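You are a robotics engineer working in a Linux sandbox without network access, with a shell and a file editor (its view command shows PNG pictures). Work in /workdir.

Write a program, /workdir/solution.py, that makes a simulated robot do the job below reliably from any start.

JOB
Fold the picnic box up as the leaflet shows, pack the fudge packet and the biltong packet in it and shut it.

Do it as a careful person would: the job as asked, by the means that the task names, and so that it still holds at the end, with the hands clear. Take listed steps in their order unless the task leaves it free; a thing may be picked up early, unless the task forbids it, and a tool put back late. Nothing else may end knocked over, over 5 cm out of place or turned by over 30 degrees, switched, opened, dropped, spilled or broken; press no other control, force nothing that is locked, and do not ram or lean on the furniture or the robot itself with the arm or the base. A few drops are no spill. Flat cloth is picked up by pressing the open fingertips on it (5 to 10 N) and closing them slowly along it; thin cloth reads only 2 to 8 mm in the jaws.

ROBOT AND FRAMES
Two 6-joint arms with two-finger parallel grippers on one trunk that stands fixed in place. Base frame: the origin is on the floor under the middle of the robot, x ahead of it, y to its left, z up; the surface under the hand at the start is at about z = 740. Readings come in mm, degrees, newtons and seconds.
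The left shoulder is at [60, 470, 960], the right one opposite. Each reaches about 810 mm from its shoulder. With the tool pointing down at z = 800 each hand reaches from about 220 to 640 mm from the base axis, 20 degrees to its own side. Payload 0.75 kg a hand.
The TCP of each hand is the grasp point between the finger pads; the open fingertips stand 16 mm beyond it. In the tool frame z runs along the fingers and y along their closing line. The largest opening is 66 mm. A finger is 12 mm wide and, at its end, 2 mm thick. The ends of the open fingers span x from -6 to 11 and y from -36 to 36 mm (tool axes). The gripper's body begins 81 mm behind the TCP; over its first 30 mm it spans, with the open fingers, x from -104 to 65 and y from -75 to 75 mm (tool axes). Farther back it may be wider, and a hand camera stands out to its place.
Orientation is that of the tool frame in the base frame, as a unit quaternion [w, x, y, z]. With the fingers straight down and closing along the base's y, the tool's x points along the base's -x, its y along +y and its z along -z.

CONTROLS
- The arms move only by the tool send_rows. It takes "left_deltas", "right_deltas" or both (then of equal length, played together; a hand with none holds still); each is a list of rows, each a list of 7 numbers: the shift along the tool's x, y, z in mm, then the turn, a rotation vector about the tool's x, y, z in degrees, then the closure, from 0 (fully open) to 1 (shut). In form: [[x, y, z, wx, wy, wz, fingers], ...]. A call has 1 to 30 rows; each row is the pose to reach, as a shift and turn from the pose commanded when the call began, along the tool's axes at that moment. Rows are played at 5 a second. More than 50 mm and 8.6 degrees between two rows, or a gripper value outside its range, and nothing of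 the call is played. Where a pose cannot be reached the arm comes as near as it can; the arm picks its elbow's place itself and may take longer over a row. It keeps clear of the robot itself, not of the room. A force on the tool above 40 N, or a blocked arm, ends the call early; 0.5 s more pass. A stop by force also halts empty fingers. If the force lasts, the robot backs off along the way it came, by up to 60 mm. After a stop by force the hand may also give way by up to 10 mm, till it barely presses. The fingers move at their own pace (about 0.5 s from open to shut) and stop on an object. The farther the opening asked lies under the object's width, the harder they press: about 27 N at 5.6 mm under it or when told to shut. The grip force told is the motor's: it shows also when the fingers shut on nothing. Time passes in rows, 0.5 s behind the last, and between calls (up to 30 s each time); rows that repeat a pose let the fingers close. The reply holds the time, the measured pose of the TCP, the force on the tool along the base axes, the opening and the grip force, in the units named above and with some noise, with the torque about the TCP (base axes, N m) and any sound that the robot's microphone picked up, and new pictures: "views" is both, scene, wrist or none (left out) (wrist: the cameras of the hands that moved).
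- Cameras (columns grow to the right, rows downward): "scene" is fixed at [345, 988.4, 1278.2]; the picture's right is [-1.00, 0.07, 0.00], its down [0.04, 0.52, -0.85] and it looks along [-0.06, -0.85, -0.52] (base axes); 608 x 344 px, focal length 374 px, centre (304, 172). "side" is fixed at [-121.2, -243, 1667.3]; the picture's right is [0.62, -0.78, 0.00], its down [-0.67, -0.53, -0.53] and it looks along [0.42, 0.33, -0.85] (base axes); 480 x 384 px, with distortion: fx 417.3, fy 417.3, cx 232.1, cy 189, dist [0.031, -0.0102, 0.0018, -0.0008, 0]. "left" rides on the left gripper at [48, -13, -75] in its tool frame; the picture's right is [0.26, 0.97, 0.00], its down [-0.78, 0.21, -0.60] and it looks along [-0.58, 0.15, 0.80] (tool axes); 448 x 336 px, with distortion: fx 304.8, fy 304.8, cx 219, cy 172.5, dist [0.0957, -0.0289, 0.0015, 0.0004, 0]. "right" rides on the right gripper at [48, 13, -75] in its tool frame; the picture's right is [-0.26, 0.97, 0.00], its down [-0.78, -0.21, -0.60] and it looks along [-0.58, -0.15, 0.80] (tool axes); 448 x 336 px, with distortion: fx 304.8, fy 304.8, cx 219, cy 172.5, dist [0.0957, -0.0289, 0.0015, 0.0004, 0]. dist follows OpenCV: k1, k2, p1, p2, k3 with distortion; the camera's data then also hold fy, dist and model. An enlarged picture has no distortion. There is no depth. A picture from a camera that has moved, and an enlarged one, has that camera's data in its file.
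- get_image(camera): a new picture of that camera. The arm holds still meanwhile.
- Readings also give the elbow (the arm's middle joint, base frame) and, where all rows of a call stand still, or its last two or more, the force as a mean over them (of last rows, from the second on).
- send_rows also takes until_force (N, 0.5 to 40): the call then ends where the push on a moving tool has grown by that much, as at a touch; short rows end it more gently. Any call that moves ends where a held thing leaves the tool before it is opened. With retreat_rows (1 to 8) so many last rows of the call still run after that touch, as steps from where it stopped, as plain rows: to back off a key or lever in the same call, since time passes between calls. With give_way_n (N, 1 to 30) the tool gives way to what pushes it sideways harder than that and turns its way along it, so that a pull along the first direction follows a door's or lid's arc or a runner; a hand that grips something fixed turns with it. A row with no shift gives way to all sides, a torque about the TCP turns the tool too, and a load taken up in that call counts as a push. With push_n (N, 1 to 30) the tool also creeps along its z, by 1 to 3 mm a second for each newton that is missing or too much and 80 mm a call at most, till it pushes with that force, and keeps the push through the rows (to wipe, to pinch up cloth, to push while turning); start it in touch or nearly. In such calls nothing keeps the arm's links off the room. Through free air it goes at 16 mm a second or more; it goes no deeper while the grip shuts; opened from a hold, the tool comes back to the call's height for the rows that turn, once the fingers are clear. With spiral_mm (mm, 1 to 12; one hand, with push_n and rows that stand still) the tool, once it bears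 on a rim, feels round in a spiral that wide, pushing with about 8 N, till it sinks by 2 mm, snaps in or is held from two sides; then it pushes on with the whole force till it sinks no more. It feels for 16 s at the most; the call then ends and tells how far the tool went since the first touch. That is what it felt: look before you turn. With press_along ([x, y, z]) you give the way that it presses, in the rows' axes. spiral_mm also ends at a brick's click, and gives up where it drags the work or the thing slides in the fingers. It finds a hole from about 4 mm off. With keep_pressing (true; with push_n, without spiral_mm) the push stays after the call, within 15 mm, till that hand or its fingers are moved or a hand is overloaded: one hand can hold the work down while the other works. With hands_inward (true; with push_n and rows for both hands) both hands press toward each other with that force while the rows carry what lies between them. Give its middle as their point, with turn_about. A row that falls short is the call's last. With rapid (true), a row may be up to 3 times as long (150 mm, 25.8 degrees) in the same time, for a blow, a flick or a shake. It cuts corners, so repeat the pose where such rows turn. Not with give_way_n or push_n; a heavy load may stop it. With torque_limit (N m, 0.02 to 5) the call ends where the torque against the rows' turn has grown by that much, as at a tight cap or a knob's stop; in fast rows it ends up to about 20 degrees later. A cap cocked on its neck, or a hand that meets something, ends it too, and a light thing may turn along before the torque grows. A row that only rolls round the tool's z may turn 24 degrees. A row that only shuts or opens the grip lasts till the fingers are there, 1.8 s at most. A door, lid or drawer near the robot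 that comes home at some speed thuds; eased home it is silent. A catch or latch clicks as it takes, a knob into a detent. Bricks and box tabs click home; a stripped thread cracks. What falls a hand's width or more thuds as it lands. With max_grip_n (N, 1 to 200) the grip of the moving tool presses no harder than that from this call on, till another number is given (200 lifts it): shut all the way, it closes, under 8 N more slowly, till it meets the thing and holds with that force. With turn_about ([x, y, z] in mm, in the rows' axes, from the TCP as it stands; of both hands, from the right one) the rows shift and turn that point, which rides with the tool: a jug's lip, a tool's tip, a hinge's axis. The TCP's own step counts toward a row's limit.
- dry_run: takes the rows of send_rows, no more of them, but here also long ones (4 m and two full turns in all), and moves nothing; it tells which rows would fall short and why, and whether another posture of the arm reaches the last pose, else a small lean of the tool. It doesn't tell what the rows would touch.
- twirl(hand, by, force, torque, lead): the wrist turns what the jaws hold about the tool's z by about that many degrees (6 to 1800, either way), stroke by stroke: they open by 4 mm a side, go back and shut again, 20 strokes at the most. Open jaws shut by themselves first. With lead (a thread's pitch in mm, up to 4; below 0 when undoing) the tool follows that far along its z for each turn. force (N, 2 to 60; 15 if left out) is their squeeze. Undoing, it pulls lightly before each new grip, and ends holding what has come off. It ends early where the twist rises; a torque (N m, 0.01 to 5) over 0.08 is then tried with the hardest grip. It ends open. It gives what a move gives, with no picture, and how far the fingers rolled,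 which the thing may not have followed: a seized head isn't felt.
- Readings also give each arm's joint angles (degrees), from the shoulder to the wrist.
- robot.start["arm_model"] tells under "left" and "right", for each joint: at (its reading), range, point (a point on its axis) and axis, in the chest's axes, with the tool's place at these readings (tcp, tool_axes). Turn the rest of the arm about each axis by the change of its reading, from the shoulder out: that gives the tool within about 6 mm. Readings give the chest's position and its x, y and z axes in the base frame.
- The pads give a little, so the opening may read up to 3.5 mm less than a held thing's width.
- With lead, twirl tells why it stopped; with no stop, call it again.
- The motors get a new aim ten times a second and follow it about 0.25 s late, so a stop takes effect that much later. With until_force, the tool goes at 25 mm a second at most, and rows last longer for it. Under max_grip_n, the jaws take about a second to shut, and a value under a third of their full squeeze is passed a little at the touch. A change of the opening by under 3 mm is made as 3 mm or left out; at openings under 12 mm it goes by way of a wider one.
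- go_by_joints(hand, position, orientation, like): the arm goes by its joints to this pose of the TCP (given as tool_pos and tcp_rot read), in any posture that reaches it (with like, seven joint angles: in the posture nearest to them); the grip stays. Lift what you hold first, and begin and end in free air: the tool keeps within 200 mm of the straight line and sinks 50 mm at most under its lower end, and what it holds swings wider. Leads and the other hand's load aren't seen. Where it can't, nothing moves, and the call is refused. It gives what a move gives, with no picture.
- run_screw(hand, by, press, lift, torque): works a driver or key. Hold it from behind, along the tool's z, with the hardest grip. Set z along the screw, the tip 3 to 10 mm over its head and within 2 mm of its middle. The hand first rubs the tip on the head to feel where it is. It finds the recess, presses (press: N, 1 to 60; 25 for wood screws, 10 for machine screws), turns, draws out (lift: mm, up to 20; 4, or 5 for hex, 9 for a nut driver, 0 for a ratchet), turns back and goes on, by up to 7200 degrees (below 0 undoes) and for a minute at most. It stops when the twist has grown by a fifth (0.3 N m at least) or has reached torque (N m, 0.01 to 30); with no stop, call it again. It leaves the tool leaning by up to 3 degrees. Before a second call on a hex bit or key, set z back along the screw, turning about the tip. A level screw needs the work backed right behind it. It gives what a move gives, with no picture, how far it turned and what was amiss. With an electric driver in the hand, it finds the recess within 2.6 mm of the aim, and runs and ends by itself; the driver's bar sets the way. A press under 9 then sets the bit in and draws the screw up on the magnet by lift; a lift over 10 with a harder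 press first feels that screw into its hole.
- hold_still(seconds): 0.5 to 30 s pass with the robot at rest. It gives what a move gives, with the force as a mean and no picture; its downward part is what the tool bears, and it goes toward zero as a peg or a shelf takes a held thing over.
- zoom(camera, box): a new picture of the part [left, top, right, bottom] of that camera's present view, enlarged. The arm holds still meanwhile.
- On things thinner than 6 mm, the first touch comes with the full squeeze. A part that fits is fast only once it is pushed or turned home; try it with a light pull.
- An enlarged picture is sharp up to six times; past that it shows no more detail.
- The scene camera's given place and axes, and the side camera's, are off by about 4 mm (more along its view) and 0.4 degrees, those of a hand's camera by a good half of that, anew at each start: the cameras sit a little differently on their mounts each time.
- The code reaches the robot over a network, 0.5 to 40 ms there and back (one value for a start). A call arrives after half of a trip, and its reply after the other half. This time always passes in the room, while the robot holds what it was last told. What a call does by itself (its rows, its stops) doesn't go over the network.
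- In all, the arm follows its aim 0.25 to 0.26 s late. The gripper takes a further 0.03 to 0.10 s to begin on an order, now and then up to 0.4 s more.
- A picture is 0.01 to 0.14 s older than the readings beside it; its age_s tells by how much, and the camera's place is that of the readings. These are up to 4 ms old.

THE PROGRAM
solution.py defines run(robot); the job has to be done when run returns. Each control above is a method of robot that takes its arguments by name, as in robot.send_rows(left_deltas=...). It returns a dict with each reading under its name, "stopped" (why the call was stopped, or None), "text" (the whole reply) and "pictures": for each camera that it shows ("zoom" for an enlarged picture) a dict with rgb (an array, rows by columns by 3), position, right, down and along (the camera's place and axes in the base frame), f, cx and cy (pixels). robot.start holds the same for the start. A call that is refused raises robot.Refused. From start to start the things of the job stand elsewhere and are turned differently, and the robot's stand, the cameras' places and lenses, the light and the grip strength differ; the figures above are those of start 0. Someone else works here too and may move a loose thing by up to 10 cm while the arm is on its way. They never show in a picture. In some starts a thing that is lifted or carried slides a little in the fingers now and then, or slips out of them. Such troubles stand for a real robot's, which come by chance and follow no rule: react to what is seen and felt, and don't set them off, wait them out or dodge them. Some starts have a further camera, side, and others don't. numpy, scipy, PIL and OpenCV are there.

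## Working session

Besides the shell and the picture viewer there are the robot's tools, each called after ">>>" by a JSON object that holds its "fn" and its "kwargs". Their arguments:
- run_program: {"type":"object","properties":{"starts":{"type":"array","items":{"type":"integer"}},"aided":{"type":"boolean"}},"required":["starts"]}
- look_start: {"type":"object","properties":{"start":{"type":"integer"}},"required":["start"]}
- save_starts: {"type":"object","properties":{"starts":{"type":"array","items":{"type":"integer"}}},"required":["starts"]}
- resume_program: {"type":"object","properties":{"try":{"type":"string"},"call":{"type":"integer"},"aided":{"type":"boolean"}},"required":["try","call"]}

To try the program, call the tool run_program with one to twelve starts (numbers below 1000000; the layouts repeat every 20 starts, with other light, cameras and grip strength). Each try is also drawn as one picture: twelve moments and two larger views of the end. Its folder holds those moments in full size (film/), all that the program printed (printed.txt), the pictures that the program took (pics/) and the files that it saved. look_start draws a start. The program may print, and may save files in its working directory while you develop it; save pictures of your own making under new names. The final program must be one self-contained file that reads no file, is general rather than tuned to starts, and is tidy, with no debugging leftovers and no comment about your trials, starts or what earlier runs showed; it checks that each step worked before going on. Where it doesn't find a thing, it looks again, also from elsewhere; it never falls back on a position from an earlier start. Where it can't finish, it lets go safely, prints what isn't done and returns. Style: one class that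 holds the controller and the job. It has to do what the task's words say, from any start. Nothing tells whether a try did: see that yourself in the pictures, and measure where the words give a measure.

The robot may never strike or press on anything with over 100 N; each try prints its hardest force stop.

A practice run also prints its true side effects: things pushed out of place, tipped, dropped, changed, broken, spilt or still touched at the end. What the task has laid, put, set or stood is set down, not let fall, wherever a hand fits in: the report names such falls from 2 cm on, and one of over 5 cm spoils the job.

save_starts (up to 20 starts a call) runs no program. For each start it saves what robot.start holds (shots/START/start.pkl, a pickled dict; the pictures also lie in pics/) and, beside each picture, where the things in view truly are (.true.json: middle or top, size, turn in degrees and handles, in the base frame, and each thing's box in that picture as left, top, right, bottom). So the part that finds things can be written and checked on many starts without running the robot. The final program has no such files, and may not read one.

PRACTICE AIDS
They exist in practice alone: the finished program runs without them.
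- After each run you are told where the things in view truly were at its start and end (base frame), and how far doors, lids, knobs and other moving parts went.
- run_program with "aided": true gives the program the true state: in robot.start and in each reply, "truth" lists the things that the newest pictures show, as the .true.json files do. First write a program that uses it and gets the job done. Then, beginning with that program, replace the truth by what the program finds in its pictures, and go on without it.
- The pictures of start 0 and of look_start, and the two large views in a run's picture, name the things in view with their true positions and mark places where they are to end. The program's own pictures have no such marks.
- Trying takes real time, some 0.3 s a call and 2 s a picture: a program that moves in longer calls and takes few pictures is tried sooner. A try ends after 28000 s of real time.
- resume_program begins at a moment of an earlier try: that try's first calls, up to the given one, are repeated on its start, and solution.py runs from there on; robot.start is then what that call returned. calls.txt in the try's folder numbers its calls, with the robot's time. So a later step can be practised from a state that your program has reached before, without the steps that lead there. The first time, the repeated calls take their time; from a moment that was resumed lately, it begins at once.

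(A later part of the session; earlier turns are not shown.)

View /workdir/dev/m.png

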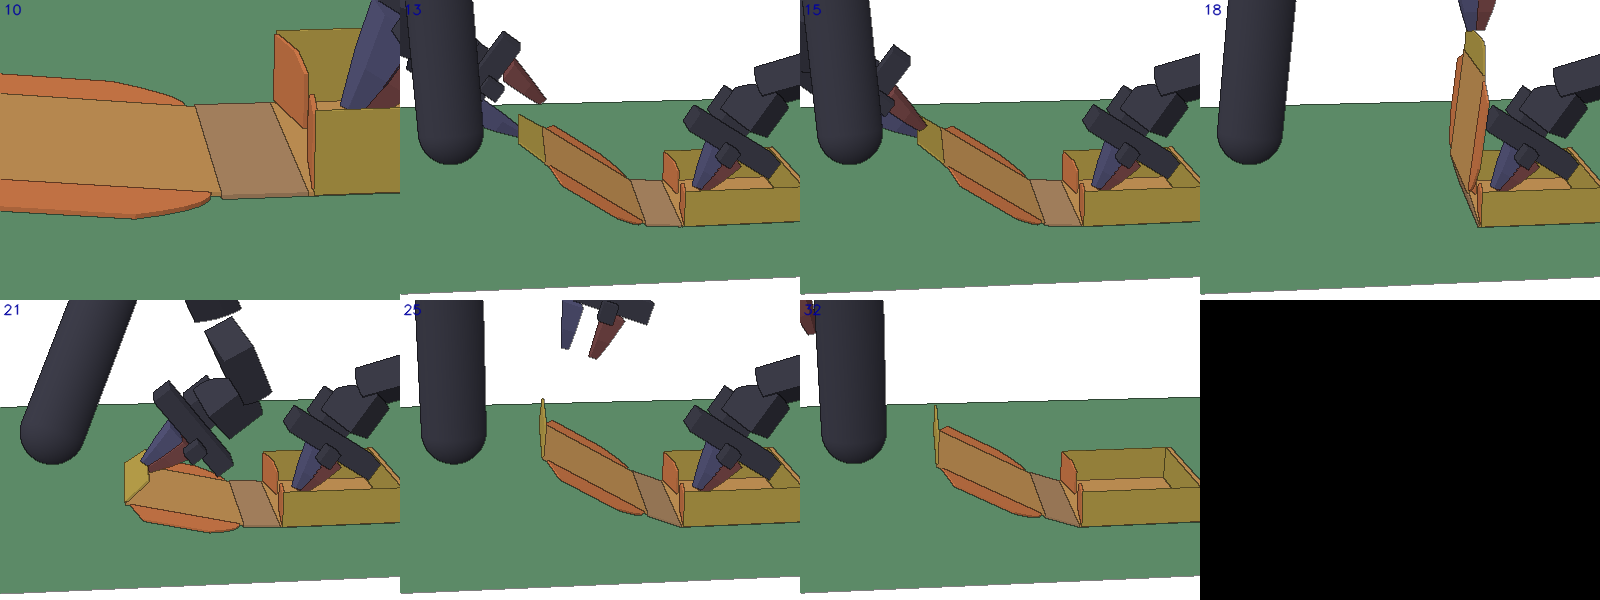

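```bash
cd /workdir; ls -la . dev | head -120; wc -l dev/*.py
```

```text
.:
total 80
drwxr-xr-x  8 agent agent  4096 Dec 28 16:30 .
drwxr-xr-x 22 root  root   4096 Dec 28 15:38 ..
drwxr-xr-x  2 agent agent  4096 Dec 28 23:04 __pycache__
drwxr-xr-x  2 agent agent  4096 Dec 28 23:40 dev
drwxr-xr-x  2 agent agent  4096 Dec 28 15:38 pics
drwxr-xr-x 49 agent agent  4096 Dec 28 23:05 runs
drwxr-xr-x 22 agent agent  4096 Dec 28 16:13 shots
-rw-r--r--  1 agent agent 46108 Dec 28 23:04 solution.py
drwxr-xr-x  3 agent agent  4096 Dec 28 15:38 start0

dev:
total 12628
drwxr-xr-x 2 agent agent    4096 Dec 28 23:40 .
drwxr-xr-x 8 agent agent    4096 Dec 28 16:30 ..
-rw-r--r-- 1 agent agent    7659 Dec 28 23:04 _st.py
-rw-r--r-- 1 agent agent     882 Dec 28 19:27 an.py
-rw-r--r-- 1 agent agent    5589 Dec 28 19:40 arm.py
-rw-r--r-- 1 agent agent    2235 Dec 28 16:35 ba.py
-rw-r--r-- 1 agent agent 1890228 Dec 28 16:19 blank.png
-rw-r--r-- 1 agent agent 1868127 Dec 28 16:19 blank_raw.png
-rw-r--r-- 1 agent agent    1822 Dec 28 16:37 cal.py
-rw-r--r-- 1 agent agent     896 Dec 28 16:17 e1.py
-rw-r--r-- 1 agent agent     828 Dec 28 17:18 e10.py
-rw-r--r-- 1 agent agent     756 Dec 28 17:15 e11.py
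-rw-r--r-- 1 agent agent    1464 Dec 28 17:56 e12.py
-rw-r--r-- 1 agent agent    2911 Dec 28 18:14 e13.py
-rw-r--r-- 1 agent agent    1290 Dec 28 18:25 e14.py
-rw-r--r-- 1 agent agent    3218 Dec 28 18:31 e15.py
-rw-r--r-- 1 agent agent     169 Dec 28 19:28 e16.py
-rw-r--r-- 1 agent agent    1371 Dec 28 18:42 e17.py
-rw-r--r-- 1 agent agent     150 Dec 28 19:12 e18.py
-rw-r--r-- 1 agent agent     484 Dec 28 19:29 e19.py
-rw-r--r-- 1 agent agent    1143 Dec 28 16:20 e2.py
-rw-r--r-- 1 agent agent     498 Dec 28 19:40 e20.py
-rw-r--r-- 1 agent agent     157 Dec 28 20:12 e21.py
-rw-r--r-- 1 agent agent    1055 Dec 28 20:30 e22.py
-rw-r--r-- 1 agent agent     208 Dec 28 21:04 e23.py
-rw-r--r-- 1 agent agent     263 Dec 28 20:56 e24.py
-rw-r--r-- 1 agent agent    1167 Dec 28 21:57 e25.py
-rw-r--r-- 1 agent agent     219 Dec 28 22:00 e26.py
-rw-r--r-- 1 agent agent     208 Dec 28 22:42 e27.py
-rw-r--r-- 1 agent agent     203 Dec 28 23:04 e28.py
-rw-r--r-- 1 agent agent     178 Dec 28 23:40 e29.py
-rw-r--r-- 1 agent agent     993 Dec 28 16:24 e3.py
-rw-r--r-- 1 agent agent     245 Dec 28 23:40 e30.py
-rw-r--r-- 1 agent agent    1439 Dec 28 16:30 e4.py
-rw-r--r-- 1 agent agent    1129 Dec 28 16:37 e5.py
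-rw-r--r-- 1 agent agent    1035 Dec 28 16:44 e6.py
-rw-r--r-- 1 agent agent    1128 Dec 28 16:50 e7.py
-rw-r--r-- 1 agent agent     756 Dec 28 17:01 e8.py
-rw-r--r-- 1 agent agent     645 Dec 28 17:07 e9.py
-rw-r--r-- 1 agent agent    2109 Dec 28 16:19 geo.py
-rw-r--r-- 1 agent agent    1725 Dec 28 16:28 kin.py
-rw-r--r-- 1 agent agent    1403 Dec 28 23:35 lay.py
-rw-r--r-- 1 agent agent    5342 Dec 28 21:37 lib.py
-rwxr-xr-x 1 agent agent    1037 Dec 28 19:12 loc
-rw-r--r-- 1 agent agent  159274 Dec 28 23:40 m.png
-rw-r--r-- 1 agent agent 2264947 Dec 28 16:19 m2.png
-rwxr-xr-x 1 agent agent     134 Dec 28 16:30 mk
-rw-r--r-- 1 agent agent     729 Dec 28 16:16 mont.py
-rw-r--r-- 1 agent agent    1606 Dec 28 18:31 prim.py
-rwxr-xr-x 1 agent agent    1189 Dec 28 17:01 rs
-rw-r--r-- 1 agent agent 1900799 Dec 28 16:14 scene0.png
-rw-r--r-- 1 agent agent 1921498 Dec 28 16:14 scene12.png
-rw-r--r-- 1 agent agent  639667 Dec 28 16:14 scene18.png
-rw-r--r-- 1 agent agent 1975684 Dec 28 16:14 scene6.png
-rwxr-xr-x 1 agent agent     286 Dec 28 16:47 show
-rw-r--r-- 1 agent agent   16333 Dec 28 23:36 sim.py
-rw-r--r-- 1 agent agent   12494 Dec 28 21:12 st1.py
-rw-r--r-- 1 agent agent    2802 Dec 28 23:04 st2.py
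-rw-r--r-- 1 agent agent    2982 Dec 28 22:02 st3.py
-rw-r--r-- 1 agent agent    4310 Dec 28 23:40 st4.py
-rw-r--r-- 1 agent agent    1266 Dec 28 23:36 states.py
-rw-r--r-- 1 agent agent     454 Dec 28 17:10 stiff.py
-rw-r--r-- 1 agent agent     998 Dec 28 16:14 summ.py
-rw-r--r-- 1 agent agent     425 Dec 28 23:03 sw.sh
-rw-r--r-- 1 agent agent    1095 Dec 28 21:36 t.py
-rw-r--r-- 1 agent agent     741 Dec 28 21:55 tab.py
-rw-r--r-- 1 agent agent     239 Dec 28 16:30 tail.py
-rw-r--r-- 1 agent agent    5467 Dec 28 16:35 vis.py
     1 dev/_st.py
    10 dev/an.py
    99 dev/arm.py
    38 dev/ba.py
    32 dev/cal.py
    23 dev/e1.py
    15 dev/e10.py
    10 dev/e11.py
    25 dev/e12.py
    37 dev/e13.py
    17 dev/e14.py
    45 dev/e15.py
     4 dev/e16.py
    22 dev/e17.py
     4 dev/e18.py
     7 dev/e19.py
    28 dev/e2.py
     8 dev/e20.py
     4 dev/e21.py
    11 dev/e22.py
     2 dev/e23.py
     5 dev/e24.py
    15 dev/e25.py
     4 dev/e26.py
     4 dev/e27.py
     4 dev/e28.py
     4 dev/e29.py
    20 dev/e3.py
     4 dev/e30.py
    25 dev/e4.py
    20 dev/e5.py
    18 dev/e6.py
    17 dev/e7.py
    12 dev/e8.py
    10 dev/e9.py
    42 dev/geo.py
    36 dev/kin.py
    20 dev/lay.py
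    93 dev/lib.py
    16 dev/mont.py
    23 dev/prim.py
   176 dev/sim.py
   152 dev/st1.py
    30 dev/st2.py
    29 dev/st3.py
    48 dev/st4.py
    13 dev/states.py
    11 dev/stiff.py
    17 dev/summ.py
    18 dev/t.py
     8 dev/tab.py
     7 dev/tail.py
    91 dev/vis.py
  1434 total
```

```bash
cd /workdir; cat dev/lib.py dev/kin.py dev/arm.py dev/prim.py
```

```text
import numpy as np, pickle, math
from scipy.spatial.transform import Rotation as Rot
np.set_printoptions(precision=1,suppress=True,linewidth=200)
H=('left','right')
def q2R(q): return Rot.from_quat([q[1],q[2],q[3],q[0]]).as_matrix()
def R2q(R):
    q=Rot.from_matrix(R).as_quat(); return [float(q[3]),float(q[0]),float(q[1]),float(q[2])]
def rv(v): return Rot.from_rotvec(np.radians(np.asarray(v,float))).as_matrix()
def lg(R): return np.degrees(Rot.from_matrix(R).as_rotvec())
def Rx(a): return rv([a,0,0])
def Ry(a): return rv([0,a,0])
def Rz(a): return rv([0,0,a])
DOWN=np.diag([-1.,1,-1])
def A(*a): return np.array(a,float)
class Ctl:
    def __init__(s,robot):
        s.robot=robot; s.r=robot.start; s.log=[]; RS=globals().get('RESUME'); s.RS=RS; s.two=None
        if RS and 'left_tool_pos' not in s.r: s.r=RS['r']
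        s.cams=RS['cams'] if RS else {n:dict(p,shape=p['rgb'].shape) for n,p in robot.start['pictures'].items()}
        s.cmd={h:s.meas(h) for h in H}
        s.g={h:float(np.clip(1-s.r[h+'_finger_gap']/66,0,1)) for h in H}
        for h in H:
            if s.r[h+'_grasp_force']>5: s.g[h]=1.0
        s.truth={}; s.call0=0
        if RS:
            s.cmd={h:(np.array(p),np.array(R)) for h,(p,R) in RS['cmd'].items()}; s.truth=RS['truth']; s.g=RS['g'] or s.g; s.call0=RS['call']
        s.note(robot.start); s.log[0].update(call0=s.call0,cams=s.cams)
        if RS: s.log[0].update(s.r,cmd=dict(s.cmd),two=RS['two'],g=dict(s.g),truth=[dict(t,name=k) for k,t in s.truth.items()])
    def note(s,r):
        if 'left_tool_pos' in r: s.r=r
        for t in r.get('truth',[]) or []: s.truth[t['name'].replace('picnic box ','')]=dict(t,t=r.get('time'))
        s.log.append(dict(r,wall=__import__("time").time()))
        return r
    def save(s): pickle.dump(s.log,open('log.pkl','wb'))
    def meas(s,h): return np.array(s.r[h+'_tool_pos'],float),q2R(s.r[h+'_tcp_rot'])
    def force(s,h): return np.array(s.r[h+'_force'],float)
    def play(s,paths,**kw):
        n=max(len(p) for p in paths.values())
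        paths={h:list(p)+[p[-1]]*(n-len(p)) for h,p in paths.items()}
        views=kw.pop('views',None); fine={h:[] for h in paths}
        for i in range(n):
            prev={h:(p[i-1][:2] if i else s.cmd[h]) for h,p in paths.items()}
            m=max(max(1,math.ceil(np.linalg.norm(p[i][0]-prev[h][0])/47),math.ceil(np.linalg.norm(lg(prev[h][1].T@p[i][1]))/8.2)) for h,p in paths.items())
            for h,p in paths.items():
                (p0,R0),(p1,R1,g)=prev[h],p[i]; fine[h]+=[(p0+(p1-p0)*j/m,R0@rv(lg(R0.T@R1)*j/m),g) for j in range(1,m+1)]
        paths=fine; n=len(next(iter(fine.values())))
        for k in range(0,n,30):
            args={}
            for h,p in paths.items():
                p0,R0=s.cmd[h]
                args[h+'_deltas']=[[float(x) for x in (*(R0.T@(q-p0)),*lg(R0.T@R),g)] for q,R,g in p[k:k+30]]
            if views and k+30>=n: args['views']=views
            r=s.note(s.robot.send_rows(**args,**kw))
            for h,p in paths.items():
                q,R,g=p[k:k+30][-1]; s.cmd[h]=(q,R); s.g[h]=g
            s.log[-1].update(cmd=dict(s.cmd),hands=list(paths),g=dict(s.g),two=s.two.state() if s.two else None)
            if r['stopped']:
                print('STOPPED',r['stopped'][:90]); import re
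                rest={h:paths[h][k+int((re.findall(r'row (\d+)',r['stopped']) or [1])[0])-1:] if h in paths else [(*s.cmd[h],s.g[h])] for h in H}
                for h in H: s.cmd[h]=s.meas(h)
                if 'left the tool' in r['stopped']: return s.play(rest,**kw)
                break
        return r
    def line(s,h,wps,mm=30,deg=6,hold=0):
        p0,R0=s.cmd[h]; g=s.g[h]; out=[]
        for w in wps:
            p,R,g1=(list(w)+[None,None])[:3]
            p=p0 if p is None else np.asarray(p,float); R=R0 if R is None else R
            g1=g if g1 is None else g1
            d=lg(R0.T@R)
            n=max(1,math.ceil(np.linalg.norm(p-p0)/mm),math.ceil(np.linalg.norm(d)/deg))
            out+=[(p0+(p-p0)*i/n,R0@rv(d*i/n),g1) for i in range(1,n+1)]
            p0,R0,g=p,R,g1
        return out+[out[-1]]*hold
    def go(s,h,p=None,R=None,g=None,mm=30,deg=6,hold=0,**kw):
        return s.play({h:s.line(h,[(p,R,g)],mm,deg,hold)},**kw)
    def both(s,l,r,mm=30,deg=6,hold=0,**kw):
        return s.play({'left':s.line('left',[l],mm,deg,hold),'right':s.line('right',[r],mm,deg,hold)},**kw)
    def st(s,h,tag=''):
        p,R=s.meas(h); c,C=s.cmd[h]
        print(f"{tag} t={s.r['time']:.1f} {h} p={p} cmd-p={c-p} rot={lg(C@R.T)} F={s.force(h)} gap={s.r[h+'_finger_gap']} gf={s.r[h+'_grasp_force']}")
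    def pic(s,cam):
        r=s.note(s.robot.get_image(camera=cam)); return r['pictures'][cam]
    def zoom(s,cam,box):
        r=s.note(s.robot.zoom(camera=cam,box=[float(b) for b in box])); return r['pictures']['zoom']
    def zoom_at(s,cam,P,width):
        c=s.cams[cam] if cam in('scene','side') else s.pic(cam)
        d=np.asarray(P,float)-c['position']; z=d@c['along']
        u=c['cx']+c['f']*(d@c['right'])/z; v=c['cy']+c['f']*(d@c['down'])/z
        hh,ww=(c['shape'] if 'shape' in c else c['rgb'].shape)[:2]; w=width/2*c['f']/z; h=w*hh/ww
        return s.zoom(cam,[max(0,u-w),max(0,v-h),min(ww,u+w),min(hh,v+h)])
    def angles(s):
        return {k:t['now'] for k,t in s.truth.items() if 'now' in t and t['t']==s.log[-1].get('time')}
SH={'left':A(60,470,960),'right':A(60,-470,960)}
SG={'left':A(-1,1,1,-1,1,-1),'right':A(1,1,1,1,1,1)}
UP=A(60,0,300); FORE=300.; HAND=200.
def joints_of(r,h): return np.array(r[h+'_joint angles'],float)[[0,1,3,4,5,6]]*SG[h]
def fk(h,q,full=False):
    R1=Rz(q[0]); R2=R1@Ry(q[1]); e=SH[h]+R2@UP
    R3=R2@Ry(q[2]); w=e+R3@A(0,0,FORE)
    R4=R3@Rz(q[3]); R5=R4@Ry(q[4]); R6=R5@Rz(q[5])
    p=w+R6@A(0,0,HAND)
    if not full: return p,R6
    ax=[A(0,0,1),R1[:,1],R1[:,1],R3[:,2],R4[:,1],R5[:,2]]; pt=[SH[h],SH[h],e,w,w,w]
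    J=np.array([np.r_[np.cross(a,p-o),a] for a,o in zip(ax,pt)]).T
    return p,R6,J,e,w
def ik(h,p,R):
    w=p-R[:,2]*HAND-SH[h]
    q0=math.degrees(math.atan2(w[1],w[0])); r=math.hypot(w[0],w[1]); d=math.hypot(r,w[2]); L=math.hypot(60,300)
    cb=(d*d-L*L-FORE*FORE)/(2*L*FORE)
    if abs(cb)>1: return None
    b=math.acos(cb); a=math.atan2(r,w[2])-math.atan2(FORE*math.sin(b),L+FORE*math.cos(b))
    off=math.atan2(60,300); q1=math.degrees(a-off); q2=math.degrees(b+off)
    M=(Rz(q0)@Ry(q1+q2)).T@R
    q4=math.degrees(math.acos(np.clip(M[2,2],-1,1)))
    q3=math.degrees(math.atan2(M[1,2],M[0,2])); q5=math.degrees(math.atan2(M[2,1],-M[2,0]))
    return A(q0,q1,q2,q3,q4,q5)
LIM=np.array([[-175,175],[-104,70],[2,178],[-175,175],[-105,126],[-175,175]],float)
def qcmd(c,h): return ik(h,*c.cmd[h])
def jpath(c,h,qs,g=None,mm=35,deg=7):
    q0=qcmd(c,h); out=[]; g=c.g[h] if g is None else g
    for q1 in qs:
        n=1
        while True:
            P=[fk(h,q0+(q1-q0)*i/n) for i in range(n+1)]
            if all(np.linalg.norm(a[0]-b[0])<=mm and np.linalg.norm(lg(a[1].T@b[1]))<=deg for a,b in zip(P,P[1:])): break
            n+=1
        out+=[(p,R,g) for p,R in P[1:]]; q0=q1
    return out
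FRIC=A(.3,.68,.3,.1,.2,.3)
KJ=A(60,265,227,60,45,10.4)*math.pi/180
CALS={18:{'left':[-0.92,0.3,0.54,2.97,0.72,2.5,7.82,-1.54,3.34],'right':[0.32,0.16,-0.12,-1.4,1.39,-0.76,3.86,3.73,-0.08]},
      12:{'left':[-0.97,-0.09,0.81,2.76,-0.12,-2.97,5.78,-2.93,2.96],'right':[-0.55,0.59,-0.46,0.96,2.76,-5.55,7.22,0.15,3.06]}}
def TIP(y=0): return A(2.5,y,16)
Z3=np.zeros(3)
class Hand:
    def __init__(s,c,h,cal):
        s.c,s.h=c,h; s.dq,s.sh=A(*cal[:6]),A(*cal[6:9]); s.dir=np.zeros(6); s.trim=A(0,-.2,.1,0,-.1,0)
        s.q=s.qm(); s.g=c.g[h]; s.load=np.zeros(6); s.F=np.zeros(3)
    def qm(s): return ik(s.h,*s.c.meas(s.h))
    def fk(s,q): p,R=fk(s.h,q+s.dq); return p+s.sh,R
    def ik(s,p,R):
        q=ik(s.h,p-s.sh,R)
        if q is None: raise ValueError(f'{s.h} unreachable {p}')
        q=q-s.dq
        if (q<LIM[:,0]+1).any() or (q>LIM[:,1]-1).any(): raise ValueError(f'{s.h} joint limit {q} at {p}')
        return q
    def pose(s): return s.fk(s.qm())
    def goal(s): return s.fk(s.q)
    def at(s,pt): p,R=s.pose(); return p+R@pt
    def bend(s,q,F,pt):
        if not F.any(): return np.zeros(6)
        p,R,J,_,_=fk(s.h,q+s.dq,True)
        return J.T@np.r_[F,np.cross(R@pt,F)]/1000/KJ
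    def line(s,wps,pt=Z3,mm=25,deg=6,dF=5):
        p0,R0=s.goal(); p0=p0+R0@pt; g=s.g; F0=s.F; out=[]
        for w in wps:
            p,R,g1,F=(list(w)+[None]*3)[:4]
            p=p0 if p is None else p; R=R0 if R is None else R; g=g if g1 is None else g1; F=F0 if F is None else A(*F)
            d=lg(R0.T@R); n=max(1,math.ceil(np.linalg.norm(p-p0)/mm),math.ceil(np.linalg.norm(d)/deg),math.ceil(np.linalg.norm(F-F0)/dF))
            for i in range(1,n+1):
                Ri=R0@rv(d*i/n); q=s.ik(p0+(p-p0)*i/n-Ri@pt,Ri); Fi=F0+(F-F0)*i/n
                out.append((q,g,Fi,s.bend(q,Fi,pt)))
            p0,R0,F0=p,R,F
        return out
    def joint(s,p,R,g=None,pt=Z3):
        q0,q1=s.q,s.ik(p-R@pt,R); n=1; g=s.g if g is None else g
        while True:
            P=[fk(s.h,q0+(q1-q0)*i/n) for i in range(n+1)]
            if all(np.linalg.norm(a[0]-b[0])<=33 and np.linalg.norm(lg(a[1].T@b[1]))<=6.2 for a,b in zip(P,P[1:])): break
            n+=1
        return [(q0+(q1-q0)*i/n,g,Z3,np.zeros(6)) for i in range(1,n+1)]
    def stay(s,g=None): return [(s.q,s.g if g is None else g,s.F,s.load)]
    def rows(s,path):
        out=[]
        for q,g,F,load in path:
            s.dir=np.clip(s.dir+(q+load-s.q-s.load)/0.12,-1,1); s.q,s.g,s.F,s.load=q,g,F,load
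            out.append((*fk(s.h,q+load+s.dir*FRIC+s.trim),g))
        return out
class Two:
    def __init__(s,c,cal):
        s.c=c; s.L=Hand(c,'left',cal['left']); s.R=Hand(c,'right',cal['right']); c.two=s
        if c.RS:
            for a in (s.L,s.R):
                q,g,d,t,F,l=c.RS['two'][a.h]; a.q,a.g,a.dir,a.trim,a.F,a.load=A(*q),g,A(*d),A(*t),A(*F),A(*l)
    def run(s,L=None,R=None,hold=0,**kw):
        r=s.c.play({a.h:a.rows(p+[p[-1]]*hold) for a,p in ((s.L,L),(s.R,R)) if p},**kw)
        for k in r:
            if 'reach' in k or 'short' in k or 'clear' in k: raise RuntimeError(f'{k} {r[k]}')
        if r['stopped']: raise RuntimeError(r['stopped'])
        return r
    def go(s,a,path,**kw): return s.run(**{a.h[0].upper():path},**kw)
    def settle(s,*hands,n=3,tol=1.2,rot=.5):
        for k in range(n):
            paths={}
            for a in hands:
                e=a.q-a.qm(); d=a.goal()[0]-a.pose()[0]
                if np.linalg.norm(d)>tol or np.linalg.norm(lg(a.goal()[1].T@a.pose()[1]))>rot:
                    step=np.where(np.abs(e)>0.08,e*.8,0)
                    a.dir=np.where(step!=0,np.sign(step),a.dir); a.trim=np.clip(a.trim+step,-2,2)
                    paths[a.h[0].upper()]=a.stay()
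            if not paths: break
            s.run(**paths)
    def state(s): return {a.h:(a.q.tolist(),a.g,a.dir.tolist(),a.trim.tolist(),a.F.tolist(),a.load.tolist()) for a in (s.L,s.R)}
class Scene:
    def __init__(s,c,T):
        s.c,s.T=c,T; s.upd()
    def upd(s):
        t=s.c.truth; s.B=A(*t['picnic box']['centre']); s.B[2]=740; yaw=t['picnic box']['yaw']
        ps=[(A(*t[n]['pivot']),v) for n,v in (('front wall',-91.5),('back wall',91.7)) if n in t and t[n]['t']==t['picnic box']['t']]
        if len(ps)==2:
            d=ps[1][0]-ps[0][0]; yaw=(yaw+np.degrees(np.arctan2(-d[0],d[1])))/2
        s.Q=Rz(yaw)
    def W(s,u,v,z): return s.B+s.Q@A(u,v,z)
    def inv(s,p): return s.Q.T@(p-s.B)
    def look(s,tag,cam='scene',at=(0,0,50),w=450):
        c=s.c; c.zoom_at(cam,s.W(*at),w); b=c.truth['picnic box']
        print(f"[{len(c.log)-1+c.call0}] {tag} t={c.r['time']}",' '.join(''.join(w[0] for w in k.split())+f':{v:.0f}' for k,v in c.angles().items() if abs(v)>0.5),b['centre'],b['yaw'],b['tilt'])
    def tip(s,a,pt,tag=''):
        p,R=a.goal(); print(f"   {tag} {a.h} tip {s.inv(a.at(pt))} goal {s.inv(p+R@pt)} F {s.c.force(a.h)} gap {s.c.r[a.h+'_finger_gap']}")
    def tips(s,a,tag=''):
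        g=s.c.r[a.h+'_finger_gap']
        print(f"   {tag} {a.h} +y {s.inv(a.at(TIP(g/2)))} -y {s.inv(a.at(TIP(-g/2)))} F {s.Q.T@s.c.force(a.h)} T {s.Q.T@A(*s.c.r[a.h+'_ft_torque'])*100} gap {g} gf {s.c.r[a.h+'_grasp_force']} dq {a.q-a.qm()}")
def tipzoom(c,h,pt,w=36):
    if globals().get('LOCAL'): a=getattr(c.two,h[0].upper()); c.zoom_at('scene',a.at(pt),w*3); return
    cam=c.cams[h]; Rm=np.array([[.26,.97,0],[-.78,.21,-.6],[-.58,.15,.8]] if h=='left' else [[-.26,.97,0],[-.78,-.21,-.6],[-.58,-.15,.8]])
    d=Rm@(pt-A(48,-13 if h=='left' else 13,-75)); u,v=219+304.8*d[0]/d[2],172.5+304.8*d[1]/d[2]; r=w/2*304.8/d[2]
    c.zoom(h,[u-r,v-r*.75,u+r,v+r*.75])
def upright(n,sign=1):
    # tool pointing down, +y finger (sign 1) on the side n
    z=A(0,0,-1); y=n*sign; return np.c_[np.cross(y,z),y,z]
def lean(n,a): return rv(np.cross(n,A(0,0,1))*a)   # turns n upward by a
def pinch(T,a,hp,n,Ln,sign,top,rest=0,grip=8,lk=None,N=22,steps=None):
    c=T.c; e=6.5; gap=min(66,Ln*math.cos(math.radians(rest))+e+9); foot=hp-n*e; foot[2]=742.8; R0=upright(n,sign); r0=-math.degrees(math.asin(2.8/gap))
    tip=lambda g:TIP(-sign*g/2)
    T.go(a,a.joint(foot+A(0,0,45),lean(n,r0)@R0,1-gap/66,tip(gap)))
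    T.go(a,a.line([(foot+A(0,0,6),)],tip(gap),10)); T.settle(a)
    T.go(a,a.line([(foot,),(None,None,None,(0,0,-N))],tip(gap),3))
    h=Ln*math.sin(math.radians(rest)); g=e+Ln*math.cos(math.radians(rest))
    P=a.line([(foot,None,1)],tip(g)); T.go(a,P*7,max_grip_n=grip); lk and lk('shut')
    for goal in steps or [top]:
        P=[]
        while rest<goal-1e-6:
            rest=min(goal,rest+3); b=math.radians(rest); x,z=e+Ln*math.cos(b),Ln*math.sin(b)-2.8; g=math.sqrt(x*x+z*z-h*h)
            Rn=lean(n,math.degrees(math.atan2(z,x)-math.atan2(h,g)))@R0; q=a.ik(foot-Rn@tip(g),Rn); P.append((q,1,a.F,a.bend(q,a.F,tip(g))))
        T.go(a,P); lk and lk(goal)
    g=c.r[a.h+'_finger_gap']; g1=min(66,g+5)
    T.go(a,a.line([(foot,None,1-g1/66)],tip(g1))*2,max_grip_n=200); T.go(a,a.line([(foot,None,None,Z3),(foot+A(0,0,8),)],tip(g1),dF=9))
    T.go(a,a.line([(foot+A(0,0,45),lean(n,8)@R0)],tip(g1),15,5))
def arcp(hp,n,a,r,H=0,V=0):
    b=math.radians(a); return (hp+n*(r*math.cos(b)+1.4*math.sin(b))+A(0,0,r*math.sin(b)-1.4*math.cos(b)),None,None,-H*n+A(0,0,V))
```

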